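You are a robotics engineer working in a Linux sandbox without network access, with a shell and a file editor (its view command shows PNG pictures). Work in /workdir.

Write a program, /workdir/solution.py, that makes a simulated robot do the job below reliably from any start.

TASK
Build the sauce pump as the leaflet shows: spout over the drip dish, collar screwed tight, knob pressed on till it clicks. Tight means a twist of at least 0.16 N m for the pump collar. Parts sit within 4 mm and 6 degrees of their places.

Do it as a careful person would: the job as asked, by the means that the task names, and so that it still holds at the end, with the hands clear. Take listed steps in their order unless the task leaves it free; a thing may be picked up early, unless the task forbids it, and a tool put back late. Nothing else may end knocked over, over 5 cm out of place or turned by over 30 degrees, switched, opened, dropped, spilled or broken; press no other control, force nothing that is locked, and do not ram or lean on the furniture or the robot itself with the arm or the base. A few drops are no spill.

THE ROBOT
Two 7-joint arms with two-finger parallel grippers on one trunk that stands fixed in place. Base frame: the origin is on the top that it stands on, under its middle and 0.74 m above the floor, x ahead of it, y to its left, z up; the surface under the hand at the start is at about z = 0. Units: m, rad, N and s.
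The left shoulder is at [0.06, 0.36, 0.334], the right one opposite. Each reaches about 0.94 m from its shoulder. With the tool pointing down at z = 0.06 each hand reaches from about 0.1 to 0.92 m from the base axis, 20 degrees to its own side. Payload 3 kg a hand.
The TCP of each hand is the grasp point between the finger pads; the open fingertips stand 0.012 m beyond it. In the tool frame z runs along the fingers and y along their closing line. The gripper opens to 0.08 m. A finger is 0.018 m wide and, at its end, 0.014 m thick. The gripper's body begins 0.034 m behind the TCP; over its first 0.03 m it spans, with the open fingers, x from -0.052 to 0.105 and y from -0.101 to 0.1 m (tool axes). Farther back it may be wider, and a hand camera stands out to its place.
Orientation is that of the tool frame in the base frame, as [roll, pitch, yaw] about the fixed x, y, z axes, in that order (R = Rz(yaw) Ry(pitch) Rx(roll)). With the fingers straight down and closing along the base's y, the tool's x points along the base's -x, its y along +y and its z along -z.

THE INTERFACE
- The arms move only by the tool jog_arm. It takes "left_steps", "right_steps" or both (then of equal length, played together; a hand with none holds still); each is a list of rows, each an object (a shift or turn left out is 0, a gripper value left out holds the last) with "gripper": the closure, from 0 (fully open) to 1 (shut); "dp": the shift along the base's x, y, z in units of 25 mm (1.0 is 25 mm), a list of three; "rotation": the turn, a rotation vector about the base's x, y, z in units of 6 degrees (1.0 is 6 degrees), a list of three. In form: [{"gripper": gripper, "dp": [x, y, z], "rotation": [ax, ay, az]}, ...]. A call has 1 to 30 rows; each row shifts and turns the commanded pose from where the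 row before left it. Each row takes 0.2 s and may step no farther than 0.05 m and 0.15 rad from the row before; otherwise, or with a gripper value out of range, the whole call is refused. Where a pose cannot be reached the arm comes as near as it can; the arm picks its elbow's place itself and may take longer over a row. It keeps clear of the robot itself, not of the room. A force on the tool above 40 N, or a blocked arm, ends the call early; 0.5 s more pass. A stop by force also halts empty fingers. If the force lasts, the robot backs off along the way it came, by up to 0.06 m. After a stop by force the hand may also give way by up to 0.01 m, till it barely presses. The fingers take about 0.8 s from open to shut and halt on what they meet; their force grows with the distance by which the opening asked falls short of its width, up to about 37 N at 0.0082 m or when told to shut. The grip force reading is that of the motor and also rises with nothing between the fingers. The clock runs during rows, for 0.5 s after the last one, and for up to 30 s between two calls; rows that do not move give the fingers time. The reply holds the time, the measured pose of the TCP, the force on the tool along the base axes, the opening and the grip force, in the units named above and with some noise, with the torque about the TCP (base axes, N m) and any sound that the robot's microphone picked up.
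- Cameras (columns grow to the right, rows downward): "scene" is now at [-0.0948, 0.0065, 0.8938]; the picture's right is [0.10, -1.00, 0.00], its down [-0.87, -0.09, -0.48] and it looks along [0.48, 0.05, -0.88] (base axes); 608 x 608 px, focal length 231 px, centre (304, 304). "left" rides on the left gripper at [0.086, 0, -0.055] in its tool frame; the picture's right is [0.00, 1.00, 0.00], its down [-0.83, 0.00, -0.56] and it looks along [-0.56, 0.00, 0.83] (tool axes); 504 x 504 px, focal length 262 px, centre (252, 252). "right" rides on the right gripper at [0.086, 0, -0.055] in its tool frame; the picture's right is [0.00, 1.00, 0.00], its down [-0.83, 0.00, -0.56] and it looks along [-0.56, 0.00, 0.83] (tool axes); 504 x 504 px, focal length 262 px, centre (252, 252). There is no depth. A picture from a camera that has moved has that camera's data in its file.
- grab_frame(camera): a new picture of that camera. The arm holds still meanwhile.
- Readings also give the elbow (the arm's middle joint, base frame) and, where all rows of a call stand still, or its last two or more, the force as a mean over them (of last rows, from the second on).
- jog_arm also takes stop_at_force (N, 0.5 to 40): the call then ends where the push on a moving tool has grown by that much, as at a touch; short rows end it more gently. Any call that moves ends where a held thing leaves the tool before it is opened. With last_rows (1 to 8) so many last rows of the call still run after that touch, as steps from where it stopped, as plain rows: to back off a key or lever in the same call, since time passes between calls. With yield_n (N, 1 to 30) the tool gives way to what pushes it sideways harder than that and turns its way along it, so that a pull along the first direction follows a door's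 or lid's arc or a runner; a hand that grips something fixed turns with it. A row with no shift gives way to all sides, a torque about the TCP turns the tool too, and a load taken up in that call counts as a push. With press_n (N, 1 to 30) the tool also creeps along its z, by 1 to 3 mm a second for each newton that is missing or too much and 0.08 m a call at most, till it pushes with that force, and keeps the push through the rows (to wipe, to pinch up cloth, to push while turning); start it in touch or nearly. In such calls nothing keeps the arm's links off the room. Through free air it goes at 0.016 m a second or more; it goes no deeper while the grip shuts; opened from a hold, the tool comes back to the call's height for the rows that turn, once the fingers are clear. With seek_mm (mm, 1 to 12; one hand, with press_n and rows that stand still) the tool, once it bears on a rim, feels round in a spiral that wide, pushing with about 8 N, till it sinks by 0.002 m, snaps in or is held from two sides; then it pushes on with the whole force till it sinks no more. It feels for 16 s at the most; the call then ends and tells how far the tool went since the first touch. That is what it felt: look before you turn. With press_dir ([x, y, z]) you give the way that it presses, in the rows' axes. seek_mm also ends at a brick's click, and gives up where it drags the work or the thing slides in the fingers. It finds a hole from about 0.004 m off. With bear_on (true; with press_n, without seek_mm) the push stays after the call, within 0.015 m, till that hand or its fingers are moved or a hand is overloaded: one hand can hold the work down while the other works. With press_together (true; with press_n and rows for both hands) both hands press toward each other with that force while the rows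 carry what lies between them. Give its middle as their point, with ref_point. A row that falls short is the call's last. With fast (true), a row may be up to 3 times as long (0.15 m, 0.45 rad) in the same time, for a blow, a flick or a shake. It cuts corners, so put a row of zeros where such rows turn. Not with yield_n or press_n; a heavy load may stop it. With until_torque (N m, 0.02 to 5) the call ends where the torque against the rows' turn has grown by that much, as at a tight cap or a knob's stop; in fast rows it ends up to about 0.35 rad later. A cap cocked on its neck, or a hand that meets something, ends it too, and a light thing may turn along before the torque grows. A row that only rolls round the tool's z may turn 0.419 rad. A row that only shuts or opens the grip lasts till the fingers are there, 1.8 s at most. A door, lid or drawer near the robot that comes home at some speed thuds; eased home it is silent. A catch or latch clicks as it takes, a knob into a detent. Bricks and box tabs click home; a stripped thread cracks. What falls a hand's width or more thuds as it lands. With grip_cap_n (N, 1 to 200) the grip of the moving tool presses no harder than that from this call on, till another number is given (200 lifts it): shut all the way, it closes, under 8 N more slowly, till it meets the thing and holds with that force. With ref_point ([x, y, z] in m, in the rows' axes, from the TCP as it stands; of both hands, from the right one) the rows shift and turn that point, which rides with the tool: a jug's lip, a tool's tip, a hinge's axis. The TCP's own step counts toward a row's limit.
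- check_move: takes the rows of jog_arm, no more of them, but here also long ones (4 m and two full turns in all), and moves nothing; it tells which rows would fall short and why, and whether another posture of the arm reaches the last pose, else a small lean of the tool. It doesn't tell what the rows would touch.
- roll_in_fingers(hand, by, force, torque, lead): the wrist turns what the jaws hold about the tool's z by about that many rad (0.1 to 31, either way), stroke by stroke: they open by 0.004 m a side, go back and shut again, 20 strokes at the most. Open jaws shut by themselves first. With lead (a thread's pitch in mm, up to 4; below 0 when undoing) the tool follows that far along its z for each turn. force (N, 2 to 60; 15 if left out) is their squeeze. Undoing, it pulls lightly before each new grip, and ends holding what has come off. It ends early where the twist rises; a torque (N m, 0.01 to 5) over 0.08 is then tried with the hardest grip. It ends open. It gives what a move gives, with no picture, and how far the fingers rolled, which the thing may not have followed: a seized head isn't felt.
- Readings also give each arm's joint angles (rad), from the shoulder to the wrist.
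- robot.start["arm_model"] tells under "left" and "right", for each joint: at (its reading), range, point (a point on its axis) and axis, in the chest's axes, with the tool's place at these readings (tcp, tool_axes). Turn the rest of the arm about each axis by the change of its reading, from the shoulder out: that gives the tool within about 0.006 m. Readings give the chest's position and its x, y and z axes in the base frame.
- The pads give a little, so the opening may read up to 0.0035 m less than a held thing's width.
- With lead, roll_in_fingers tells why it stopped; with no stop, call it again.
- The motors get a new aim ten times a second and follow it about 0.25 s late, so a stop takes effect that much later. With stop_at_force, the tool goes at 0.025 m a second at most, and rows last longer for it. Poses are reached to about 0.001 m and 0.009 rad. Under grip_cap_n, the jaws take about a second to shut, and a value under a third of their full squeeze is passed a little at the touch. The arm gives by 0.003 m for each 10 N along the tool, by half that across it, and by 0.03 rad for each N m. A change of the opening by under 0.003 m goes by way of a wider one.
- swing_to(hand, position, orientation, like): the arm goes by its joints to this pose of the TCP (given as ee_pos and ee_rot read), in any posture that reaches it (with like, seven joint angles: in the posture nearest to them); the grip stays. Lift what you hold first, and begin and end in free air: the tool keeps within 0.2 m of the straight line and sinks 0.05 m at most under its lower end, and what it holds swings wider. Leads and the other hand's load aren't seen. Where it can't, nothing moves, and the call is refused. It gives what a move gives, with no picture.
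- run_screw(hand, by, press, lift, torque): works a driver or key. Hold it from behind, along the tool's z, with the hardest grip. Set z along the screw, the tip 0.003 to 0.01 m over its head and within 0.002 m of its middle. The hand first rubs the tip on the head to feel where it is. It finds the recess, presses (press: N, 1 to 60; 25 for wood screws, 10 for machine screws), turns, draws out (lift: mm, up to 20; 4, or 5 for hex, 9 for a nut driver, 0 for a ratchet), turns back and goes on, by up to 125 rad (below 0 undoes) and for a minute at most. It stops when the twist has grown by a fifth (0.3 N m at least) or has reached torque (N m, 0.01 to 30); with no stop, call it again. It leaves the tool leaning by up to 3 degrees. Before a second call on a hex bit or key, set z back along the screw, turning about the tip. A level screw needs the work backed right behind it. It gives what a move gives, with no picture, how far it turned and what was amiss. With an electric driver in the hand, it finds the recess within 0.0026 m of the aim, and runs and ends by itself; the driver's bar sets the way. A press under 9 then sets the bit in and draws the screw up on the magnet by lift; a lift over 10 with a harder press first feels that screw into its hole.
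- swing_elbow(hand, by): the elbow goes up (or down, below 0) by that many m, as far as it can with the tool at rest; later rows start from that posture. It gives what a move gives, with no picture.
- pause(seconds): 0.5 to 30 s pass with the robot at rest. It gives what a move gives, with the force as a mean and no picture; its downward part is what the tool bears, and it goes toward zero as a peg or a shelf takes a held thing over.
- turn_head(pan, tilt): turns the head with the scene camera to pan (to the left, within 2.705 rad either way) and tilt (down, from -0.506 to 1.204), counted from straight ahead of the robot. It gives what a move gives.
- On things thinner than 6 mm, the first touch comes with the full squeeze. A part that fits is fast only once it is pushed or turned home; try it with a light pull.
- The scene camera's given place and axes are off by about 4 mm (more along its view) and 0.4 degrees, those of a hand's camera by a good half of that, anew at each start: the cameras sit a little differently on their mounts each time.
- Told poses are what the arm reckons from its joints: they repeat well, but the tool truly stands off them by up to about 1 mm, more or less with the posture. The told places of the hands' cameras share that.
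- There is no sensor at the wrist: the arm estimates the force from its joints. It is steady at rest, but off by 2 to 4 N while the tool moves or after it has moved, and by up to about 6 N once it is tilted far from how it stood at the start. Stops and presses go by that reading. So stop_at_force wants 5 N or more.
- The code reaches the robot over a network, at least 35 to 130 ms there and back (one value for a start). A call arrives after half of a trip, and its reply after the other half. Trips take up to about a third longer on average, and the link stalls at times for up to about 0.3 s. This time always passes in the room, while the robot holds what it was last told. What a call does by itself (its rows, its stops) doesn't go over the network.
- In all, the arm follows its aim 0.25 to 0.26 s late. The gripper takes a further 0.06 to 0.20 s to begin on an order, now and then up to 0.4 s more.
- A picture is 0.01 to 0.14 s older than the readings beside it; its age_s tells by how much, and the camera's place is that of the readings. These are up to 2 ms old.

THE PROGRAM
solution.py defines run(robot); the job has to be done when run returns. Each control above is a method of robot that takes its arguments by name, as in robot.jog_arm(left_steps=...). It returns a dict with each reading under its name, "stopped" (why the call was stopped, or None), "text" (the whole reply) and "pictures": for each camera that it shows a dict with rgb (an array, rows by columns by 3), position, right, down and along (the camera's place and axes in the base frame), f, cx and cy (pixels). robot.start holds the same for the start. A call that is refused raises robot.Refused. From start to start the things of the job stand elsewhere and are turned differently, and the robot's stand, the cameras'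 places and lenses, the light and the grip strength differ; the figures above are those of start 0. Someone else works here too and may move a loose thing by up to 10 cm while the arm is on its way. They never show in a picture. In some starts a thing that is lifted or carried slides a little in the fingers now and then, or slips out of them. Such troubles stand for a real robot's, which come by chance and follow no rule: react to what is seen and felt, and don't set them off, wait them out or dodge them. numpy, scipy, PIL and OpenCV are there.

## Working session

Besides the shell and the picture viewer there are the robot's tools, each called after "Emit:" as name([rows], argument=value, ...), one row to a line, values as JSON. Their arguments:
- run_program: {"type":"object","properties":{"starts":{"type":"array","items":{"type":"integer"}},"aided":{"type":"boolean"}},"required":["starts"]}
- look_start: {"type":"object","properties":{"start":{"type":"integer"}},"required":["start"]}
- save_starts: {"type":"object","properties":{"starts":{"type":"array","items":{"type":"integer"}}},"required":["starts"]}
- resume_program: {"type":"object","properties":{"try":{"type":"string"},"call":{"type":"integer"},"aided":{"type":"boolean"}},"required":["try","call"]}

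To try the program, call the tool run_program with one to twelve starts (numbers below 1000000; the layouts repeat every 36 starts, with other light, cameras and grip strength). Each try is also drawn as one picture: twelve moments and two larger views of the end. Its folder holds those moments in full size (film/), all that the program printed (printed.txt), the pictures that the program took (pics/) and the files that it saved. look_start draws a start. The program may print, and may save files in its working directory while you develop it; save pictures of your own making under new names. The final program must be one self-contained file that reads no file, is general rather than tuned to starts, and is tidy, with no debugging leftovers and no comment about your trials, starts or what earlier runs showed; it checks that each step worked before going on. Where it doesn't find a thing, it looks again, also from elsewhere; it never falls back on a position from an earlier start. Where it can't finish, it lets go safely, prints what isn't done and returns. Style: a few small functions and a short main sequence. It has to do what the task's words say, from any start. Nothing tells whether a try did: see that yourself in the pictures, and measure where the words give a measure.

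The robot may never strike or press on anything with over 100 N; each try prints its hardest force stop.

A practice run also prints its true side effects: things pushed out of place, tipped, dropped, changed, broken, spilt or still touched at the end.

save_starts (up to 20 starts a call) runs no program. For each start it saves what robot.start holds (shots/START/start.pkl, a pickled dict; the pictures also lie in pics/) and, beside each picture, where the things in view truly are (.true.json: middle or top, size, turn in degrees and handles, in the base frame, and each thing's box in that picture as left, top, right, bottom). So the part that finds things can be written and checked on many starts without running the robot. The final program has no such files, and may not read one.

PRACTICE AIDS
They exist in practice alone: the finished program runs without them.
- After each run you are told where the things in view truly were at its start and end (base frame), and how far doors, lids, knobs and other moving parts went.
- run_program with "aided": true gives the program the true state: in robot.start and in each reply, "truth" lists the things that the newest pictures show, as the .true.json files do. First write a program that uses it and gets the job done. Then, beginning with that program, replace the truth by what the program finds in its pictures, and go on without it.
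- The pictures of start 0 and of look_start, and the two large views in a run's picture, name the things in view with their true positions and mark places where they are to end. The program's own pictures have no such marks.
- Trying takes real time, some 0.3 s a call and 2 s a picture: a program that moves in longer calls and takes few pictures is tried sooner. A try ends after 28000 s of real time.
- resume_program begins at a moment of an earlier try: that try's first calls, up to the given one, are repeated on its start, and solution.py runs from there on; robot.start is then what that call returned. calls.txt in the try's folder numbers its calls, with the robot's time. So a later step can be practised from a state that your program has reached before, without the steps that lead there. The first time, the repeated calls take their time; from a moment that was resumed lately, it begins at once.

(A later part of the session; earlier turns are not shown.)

View /workdir/v/m0.png

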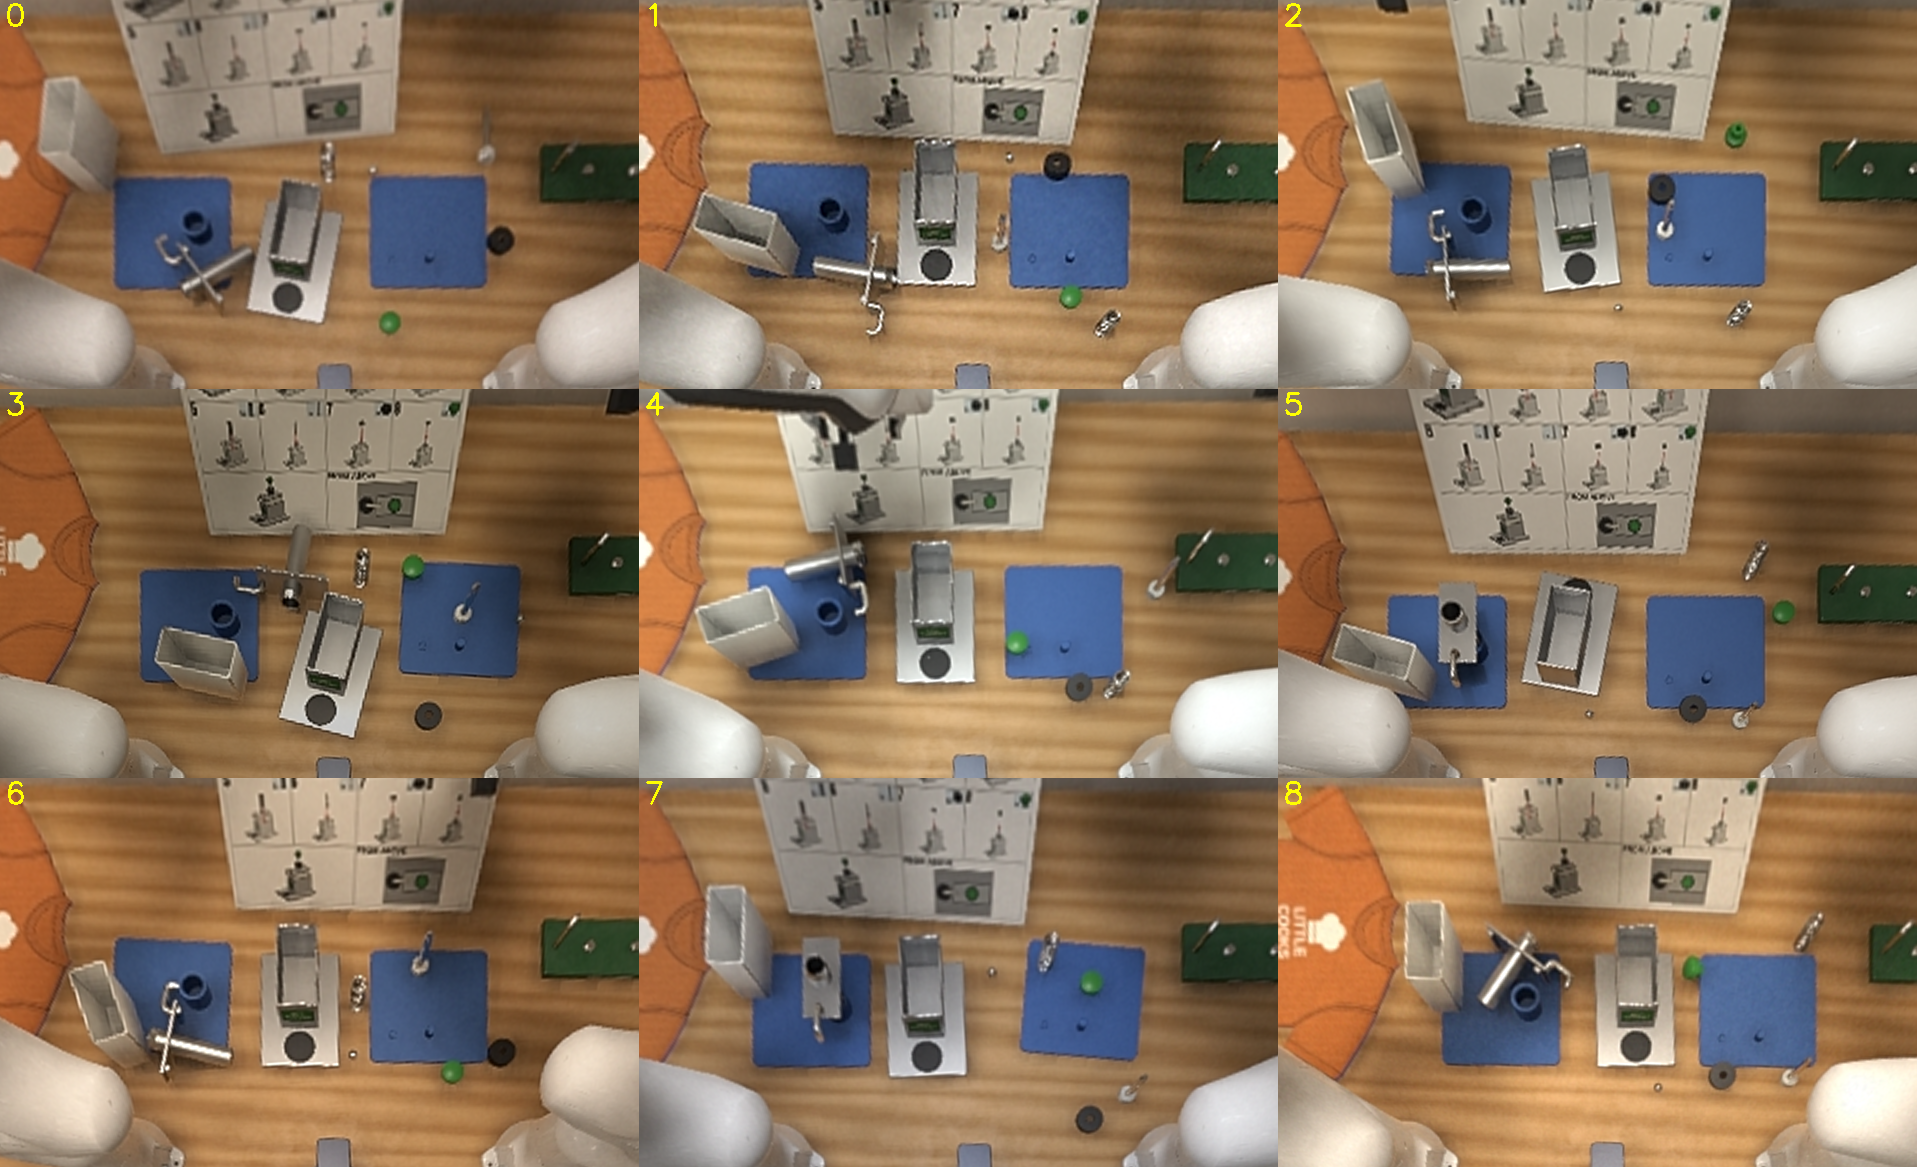

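View /workdir/v/m1.png

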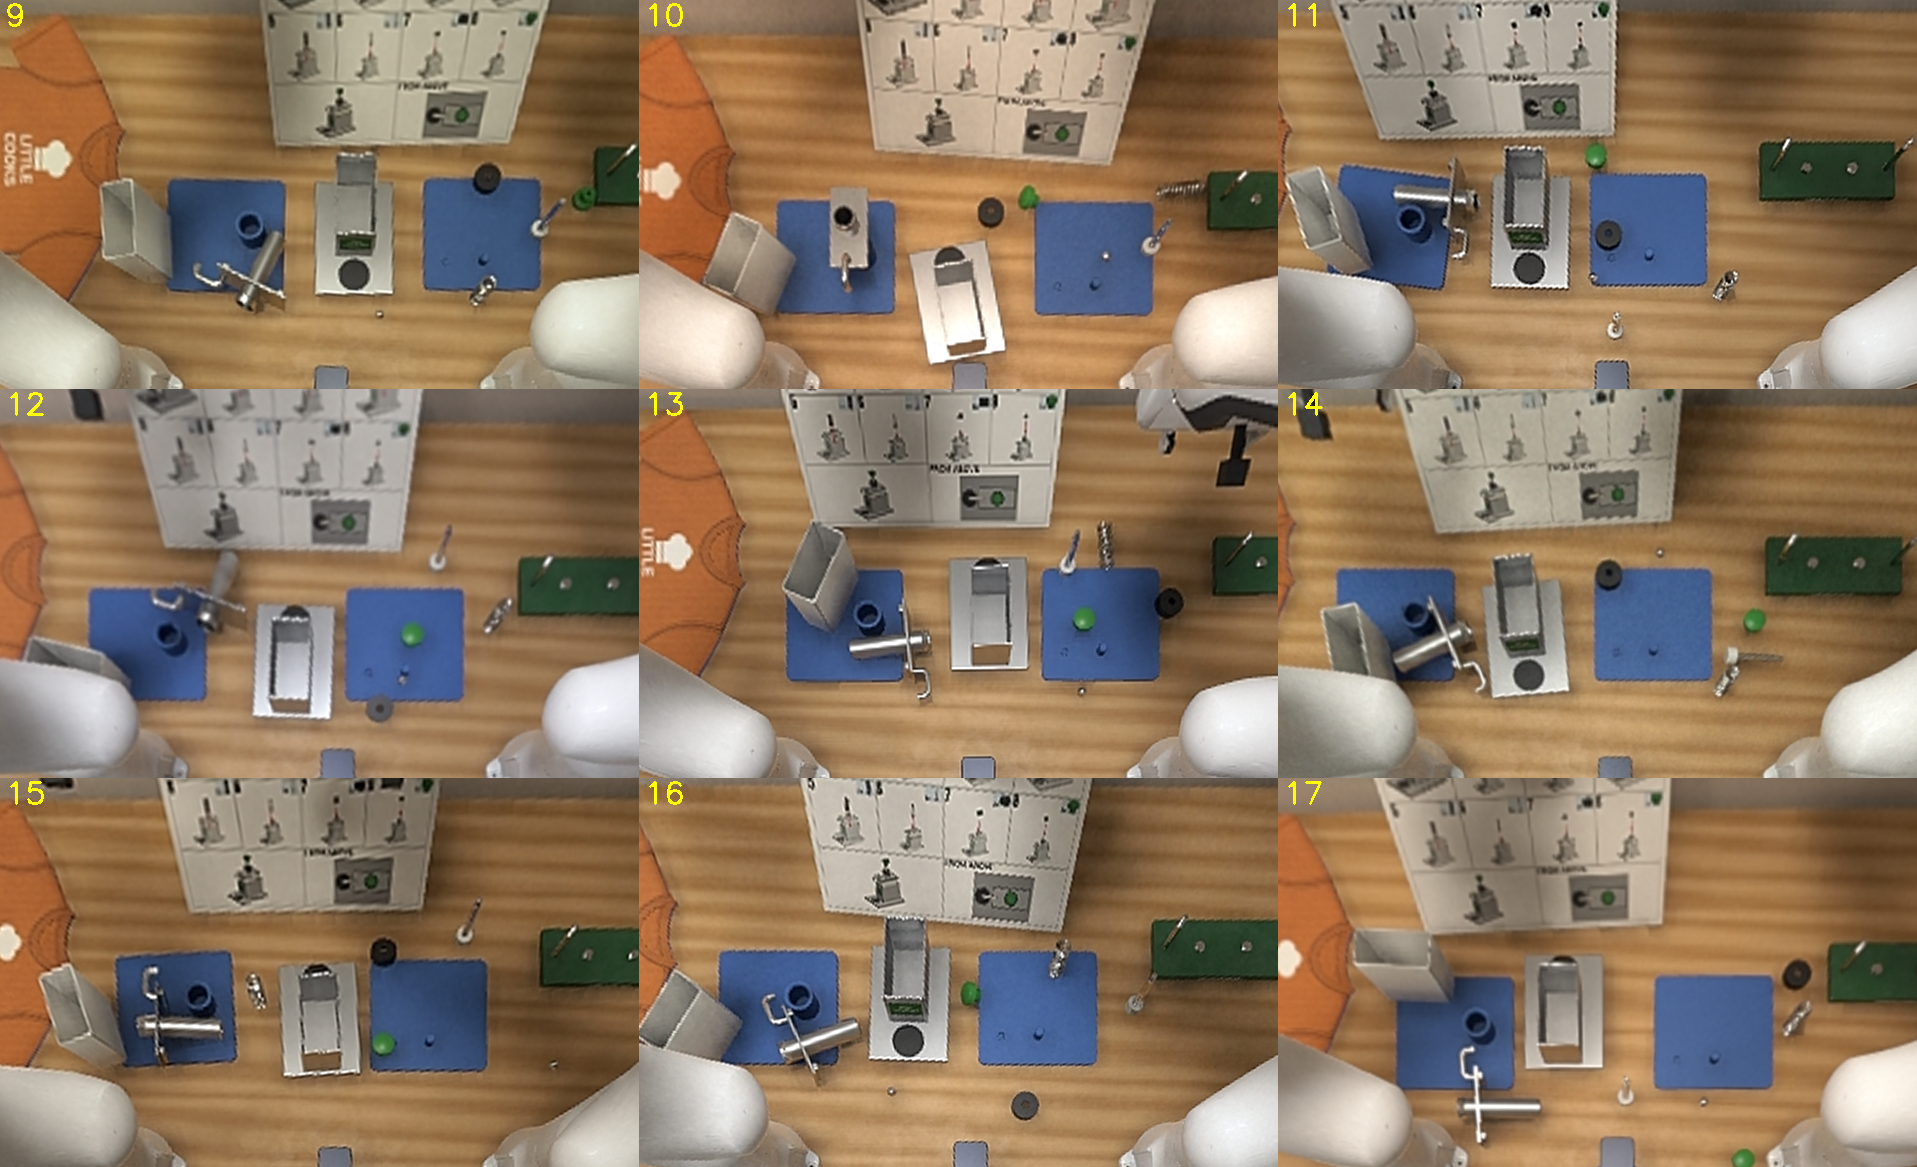

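View /workdir/v/m2.png

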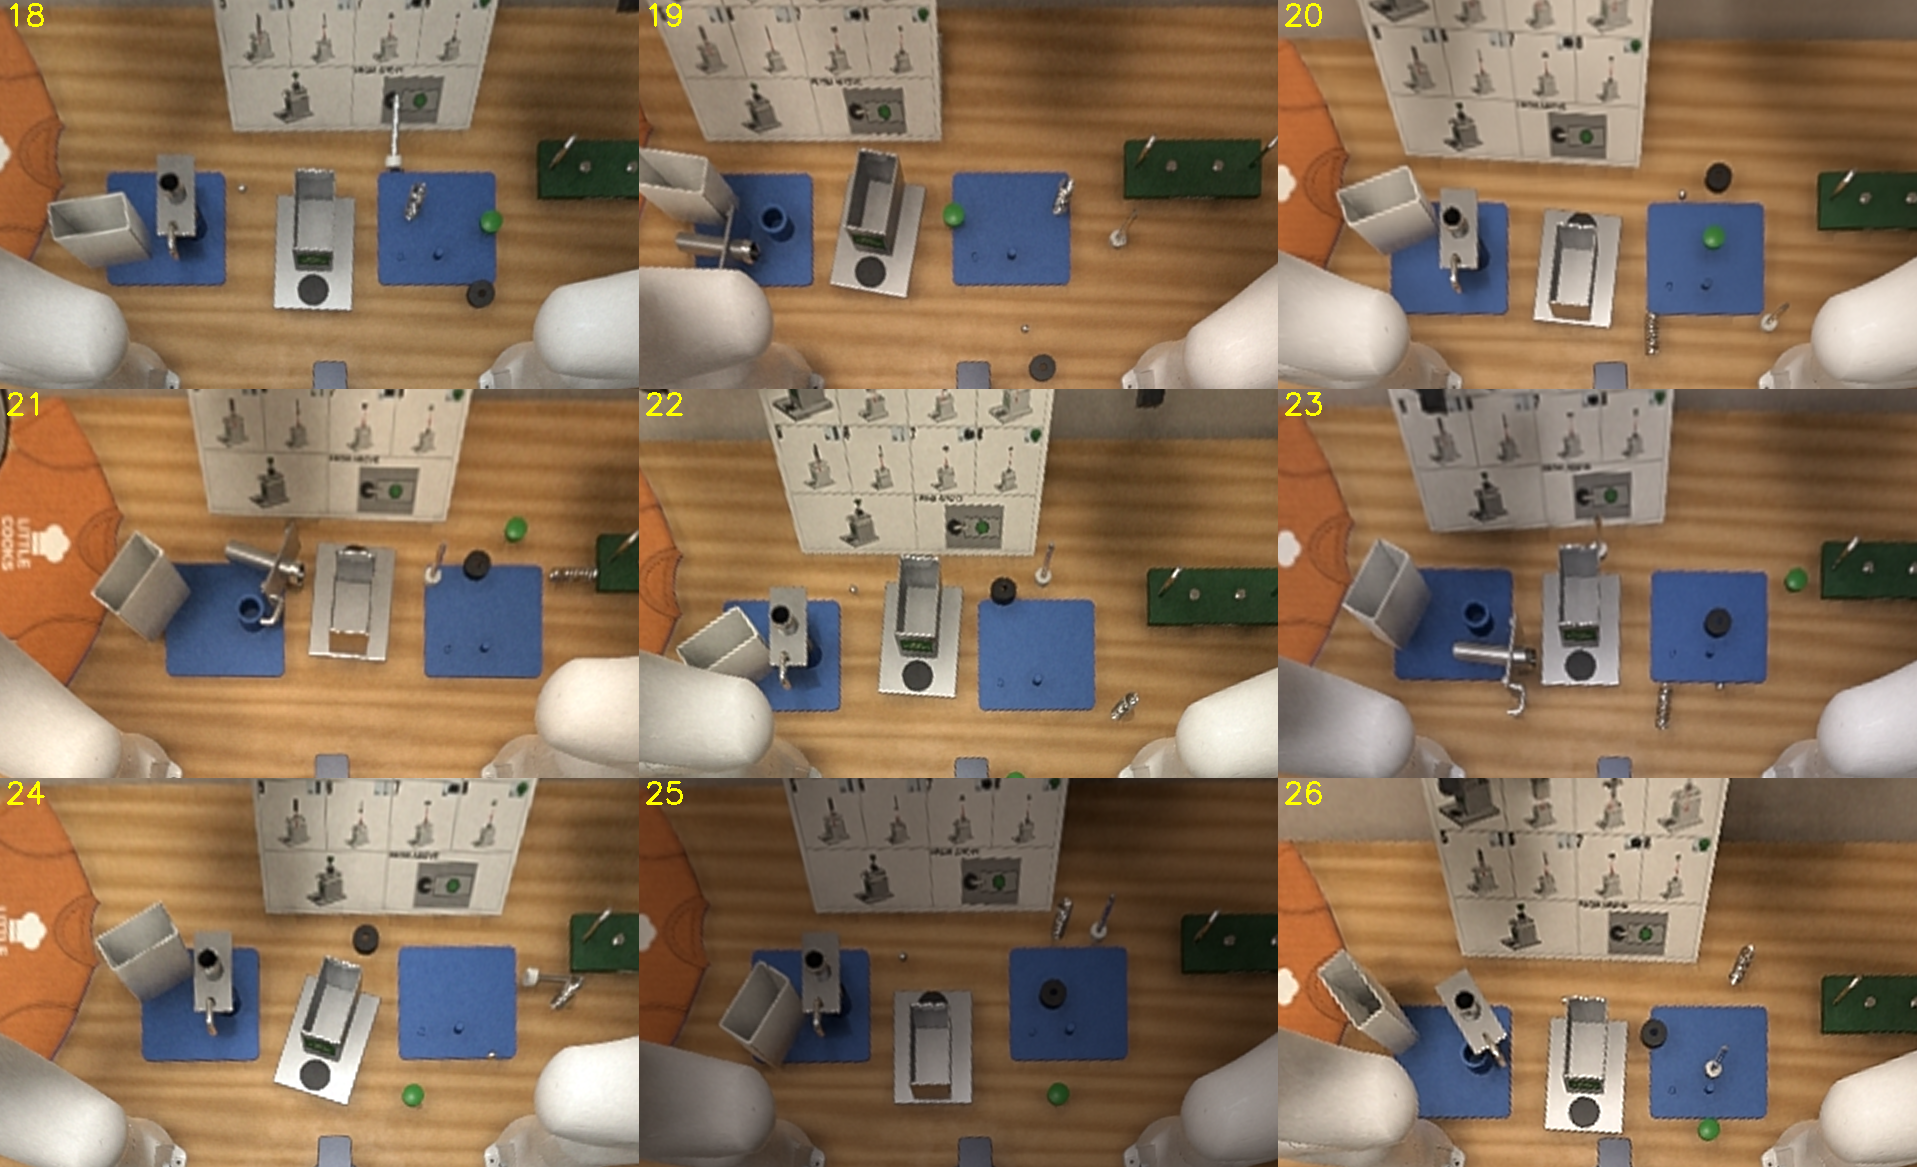

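View /workdir/v/m3.png

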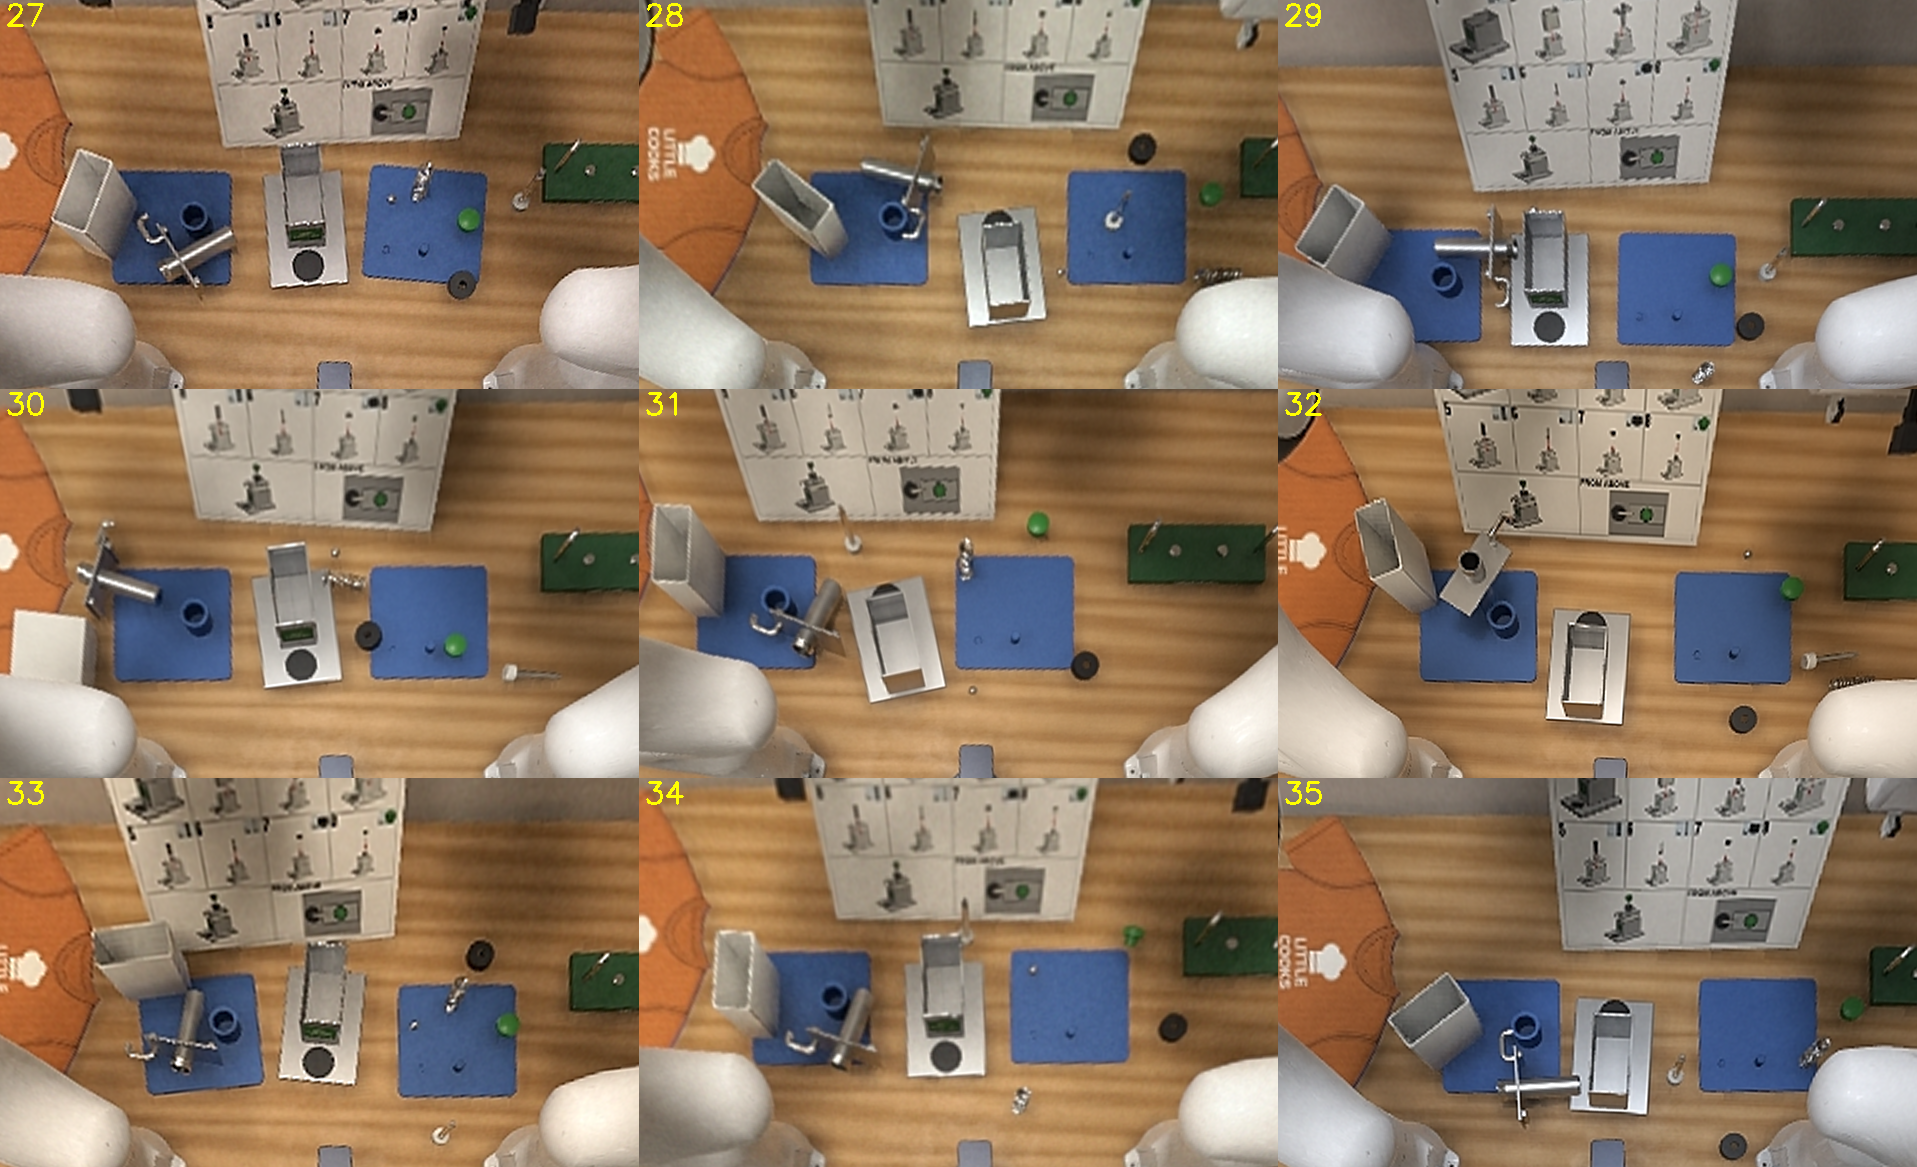

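```bash
cd /workdir; cat > lib0.py <<'E'
import numpy as np, cv2, pickle, time
from scipy.spatial.transform import Rotation as Rot
def unit(v):
    v=np.asarray(v,float); return v/np.linalg.norm(v)
def rotv(v): return Rot.from_rotvec(v).as_matrix()
def Rz(a): return rotv([0,0,a])
DOWN=np.diag([-1.,1,-1])
CAMP=np.array([.086,0,-.055]); CAMR=np.array([[0,1,0],[-.828,0,-.5607],[-.5607,0,.828]]).T
class Bot:
    def __init__(s,robot):
        s.r=robot; s.last=robot.start
    def pose(s,h):
        return np.array(s.last[h+'_ee_pos']),Rot.from_euler('xyz',s.last[h+'_ee_rot']).as_matrix()
    def call(s,name,**k):
        s.last=getattr(s.r,name)(**k); return s.last
    def move(s,h,p=None,R=None,grip=None,step=.04,ang=.14,**k):
        p0,R0=s.pose(h)
        p=p0 if p is None else np.asarray(p,float); R=R0 if R is None else R
        w=Rot.from_matrix(R@R0.T).as_rotvec(); d=p-p0
        n=max(1,int(np.ceil(max(np.linalg.norm(d)/step,np.linalg.norm(w)/ang))))
        row=dict(dp=list(d/n/.025),rotation=list(w/n/np.radians(6)))
        if grip is not None: row['gripper']=grip
        while n>0:
            m=min(n,30); n-=m
            r=s.call('jog_arm',**{h+'_steps':[row]*m},**k)
            if r['stopped']: print('STOP',r['stopped']);break
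        return r
    def shot(s,cam,name=None):
        r=s.r.grab_frame(camera=cam); c=r['pictures'][cam]
        if name: pickle.dump((c,r.get('truth')),open(name+'.pkl','wb')); cv2.imwrite(name+'.png',c['rgb'][...,::-1])
        return c
def campose(target,dist,az,el):
    al=np.array([np.cos(az)*np.cos(el),np.sin(az)*np.cos(el),-np.sin(el)])
    right=np.array([-np.sin(az),np.cos(az),0]); down=np.cross(al,right)
    R=np.stack([right,down,al],1)@CAMR.T
    return np.asarray(target)-al*dist-R@CAMP,R
E
cat > e1.py <<'E'
def run(robot):
    b=Bot(robot)
    print(robot.start['truth'])
    h='left'
    t0=time.time()
    r=b.move('right',[.35,-.4,.35]); print(r['text'], list(r['pictures']),time.time()-t0)
    b.move(h,[.4,.15,.4])
    for i,(y,z) in enumerate([(.22,.2),(.22,.13),(.01,.2),(.01,.13),(.11,.05)]):
        x=.495+z*.19/.265
        p,R=campose([x,y,z],.2,0,np.radians(40))
        r=b.move(h,p,R); print(p,b.pose(h)[0],time.time()-t0)
        b.shot(h,f'leaf{i}')
    b.move(h,[.35,.2,.35],DOWN)
    for i,(t,az,el,d) in enumerate([([.29,.24,.1],0,90,.2),([.29,.24,.1],90,50,.22),([.29,.24,.1],0,40,.22),([.313,.085,.08],0,90,.2),([.313,.085,.08],-70,50,.22),([.409,.386,.1],0,80,.22)]):
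        p,R=campose(t,d,np.radians(az),np.radians(el))
        r=b.move(h,p,R); print(p,b.pose(h)[0],time.time()-t0)
        b.shot(h,f'L{i}')
    b.move(h,[.35,.4,.35],DOWN)
    h='right'
    for i,(t,az,el,d) in enumerate([([.411,-.126,.04],0,50,.19),([.37,-.204,.02],0,45,.19),([.181,-.273,.05],90,50,.2),([.137,-.205,.01],90,56,.17)]):
        p,R=campose(t,d,np.radians(az),np.radians(el))
        b.move(h,[p[0],p[1],.25],R)
        r=b.move(h,p,R); print(p,b.pose(h)[0],time.time()-t0)
        b.shot(h,f'R{i}')
        b.move(h,[p[0],p[1],.25],R)
E
cat lib0.py e1.py > solution.py
```

```text
(no output)
```

Emit:
run_program(starts=[7], aided=true)

```text
start 7: the program ran to its end; ended at 44 s after 42 calls; force stops 0; side effects: none; picture: runs/004_start7/film.png
truly, at the start (base frame, m): pump stand middle [0.313, 0.085, 0.05], turned -88.0 degrees; sauce jar middle [0.409, 0.386, 0.066], turned 88.0 degrees; pump body middle [0.311, 0.24, 0.078], turned -90.0 degrees; valve ball middle [0.399, -0.032, 0.008], turned -126.0 degrees; pump spring middle [0.411, -0.126, 0.046], turned 99.0 degrees; pump plunger middle [0.181, -0.273, 0.052], turned 146.0 degrees; pump collar middle [0.137, -0.205, 0.009], turned -14.0 degrees; pump knob middle [0.37, -0.204, 0.023], turned -59.0 degrees; pump leaflet middle [0.592, 0.115, 0.133], turned -93.0 degrees; pump jar board middle [0.332, 0.29, 0.024], turned -90.0 degrees; pump parts board middle [0.351, -0.195, 0.014], turned -95.0 degrees; press base middle [0.432, -0.49, 0.051], turned -90.0 degrees
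truly, at the end (base frame, m): pump stand middle [0.313, 0.085, 0.05], turned -88.0 degrees; sauce jar middle [0.409, 0.386, 0.066], turned 88.0 degrees; pump body middle [0.311, 0.24, 0.078], turned -90.0 degrees; valve ball middle [0.399, -0.032, 0.008], turned -126.0 degrees; pump spring middle [0.411, -0.126, 0.046], turned 99.0 degrees; pump plunger middle [0.181, -0.273, 0.052], turned 146.0 degrees; pump collar middle [0.137, -0.205, 0.009], turned -14.0 degrees; pump knob middle [0.37, -0.204, 0.023], turned -59.0 degrees; pump parts board middle [0.351, -0.195, 0.014], turned -95.0 degrees; pump jar board middle [0.332, 0.29, 0.024], turned -90.0 degrees; press base middle [0.432, -0.49, 0.051], turned -90.0 degrees
], 'size': [0.42, 0.193, 0.265], 'yaw': -93.0, 'tilt': 0, 'foot_top_z': [0.0, 0.265]}, {'name': 'pump jar board', 'centre': [0.332, 0.29, 0.024], 'size': [0.21, 0.2, 0.048], 'yaw': -90.0, 'tilt': 0, 'foot_top_z': [0.0, 0.048]}, {'name': 'pump parts board', 'centre': [0.351, -0.195, 0.014], 'size': [0.21, 0.2, 0.028], 'yaw': -95.0, 'tilt': 0, 'foot_top_z': [0.0, 0.028]}, {'name': 'press base', 'centre': [0.432, -0.49, 0.051], 'size': [0.24, 0.1, 0.102], 'yaw': -90.0, 'tilt': 0, 'foot_top_z': [0.0, 0.102]}]
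t: 2.2
left_ee_pos: [0.5084, 0.1953, 0.3395]
left_ee_rot: [-3.141, 0.0, -3.141]
left_ft_force: [0.2, 0.0, -0.3]
left_ft_torque: [-0.01, 0.03, -0.02]
left_grip_width: 0.0802
left_grasp_force: 0.1
left_joint angles: [0.225, -0.215, 0.12, 2.29, 0.03, 1.065, 0.328]
left_elbow: [0.07, 0.3469, 0.66]
right_ee_pos: [0.3493, -0.3996, 0.3494]
right_ee_rot: [3.14, 0.003, -3.14]
right_ft_force: [1.0, 0.9, 1.2]
right_ft_torque: [-0.04, 0.21, -0.01]
right_grip_width: 0.0802
right_grasp_force: 0.1
right_joint angles: [0.005, -0.871, -0.122, 2.763, -0.096, 1.244, -0.047]
right_elbow: [-0.129, -0.3711, 0.6]
right joints allow a turn about the tool's z of: [3.142, -4.538]
chest position: [-0.0001, 0.0, 0.334]
chest axes: [[1.0, -0.0001, 0.0], [0.0001, 1.0, 0.0], [0.0, 0.0, 1.0]]
head pan, tilt: [0.066, 1.084] [] 2.444730758666992
[0.58296083 0.22       0.29921446] [0.5832 0.2198 0.2998] 5.954474925994873
[0.53277215 0.22       0.22921446] [0.5323 0.2196 0.2285] 8.819354057312012
[0.58296083 0.01       0.29921446] [0.5827 0.01   0.2995] 11.64777135848999
[0.53277215 0.01       0.22921446] [0.5328 0.0103 0.2288] 13.880777359008789
[0.47541366 0.11       0.14921446] [0.4762 0.1099 0.1495] 16.36204195022583
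[0.3303695 0.24      0.2062398] [0.3308 0.2404 0.2061] 21.443771362304688
[0.29       0.18977945 0.22265431] [0.2911 0.1898 0.2232] 25.91124200820923
[0.21924372 0.24       0.21207021] [0.2598 0.2106 0.2195] 29.970569849014282
[0.3533695 0.085     0.1862398] [0.3531 0.0841 0.1858] 33.633902072906494
[0.29582356 0.13219188 0.20265431] [0.2963 0.1334 0.2035] 37.43482995033264
[0.42683489 0.386      0.23133202] [0.4264 0.3869 0.2318] 41.742194414138794
[ 0.38006308 -0.126       0.13967298] [ 0.3811 -0.1269  0.1402] 48.67980885505676
[ 0.33049373 -0.204       0.11659736] [ 0.3306 -0.2039  0.1164] 53.986886739730835
[ 0.181      -0.3103648   0.15733342] [ 0.2876 -0.2343  0.2502] 59.517080307006836
[ 0.137      -0.21416492  0.09578   ] [ 0.2827 -0.2333  0.2506] 63.86271262168884
```

```bash
cd /workdir/runs/004_start7; ls . pics | head -60; cat calls.txt | tail -12 | cut -c1-300; python3 -c "
import cv2,numpy as np
I=[cv2.resize(cv2.imread(f'leaf{i}.png')[::-1,::-1],None,fx=1.3,fy=1.3,interpolation=cv2.INTER_CUBIC) for i in (0,2,4,1,3,4)]
cv2.imwrite('/workdir/v/a.png',np.vstack([np.hstack(I[:3]),np.hstack(I[3:])]))
I=[cv2.resize(cv2.imread(f'{i}.png')[::-1,::-1],None,fx=1.3,fy=1.3,interpolation=cv2.INTER_CUBIC) for i in 'L0 L1 L2 L3 L4 L5'.split()]
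cv2.imwrite('/workdir/v/b.png',np.vstack([np.hstack(I[:3]),np.hstack(I[3:])]))
I=[cv2.resize(cv2.imread(f'{i}.png')[::-1,::-1],None,fx=1.5,fy=1.5,interpolation=cv2.INTER_CUBIC) for i in 'R0 R1'.split()]
cv2.imwrite('/workdir/v/c.png',np.hstack(I))
"
```

```text
.:
L0.pkl
L0.png
L1.pkl
L1.png
L2.pkl
L2.png
L3.pkl
L3.png
L4.pkl
L4.png
L5.pkl
L5.png
R0.pkl
R0.png
R1.pkl
R1.png
R2.pkl
R2.png
R3.pkl
R3.png
calls.txt
film
film.png
leaf0.pkl
leaf0.png
leaf1.pkl
leaf1.png
leaf2.pkl
leaf2.png
leaf3.pkl
leaf3.png
leaf4.pkl
leaf4.png
pics
printed.txt
solution.py

pics:
000_left.json
000_left.png
000_right.json
000_right.png
000_scene.json
000_scene.png
005_left.json
005_left.png
007_left.json
007_left.png
009_left.json
009_left.png
011_left.json
011_left.png
014_left.json
014_left.png
017_left.json
017_left.png
020_left.json
020_left.png
022_left.json
31 35.4 s jog_arm
32 36.9 s jog_arm
33 37.0 s grab_frame
34 38.4 s jog_arm
35 39.8 s jog_arm
36 40.6 s jog_arm
37 40.7 s grab_frame
38 41.5 s jog_arm
39 42.2 s jog_arm
40 43.0 s jog_arm
41 43.1 s grab_frame
42 44.0 s jog_arm
```

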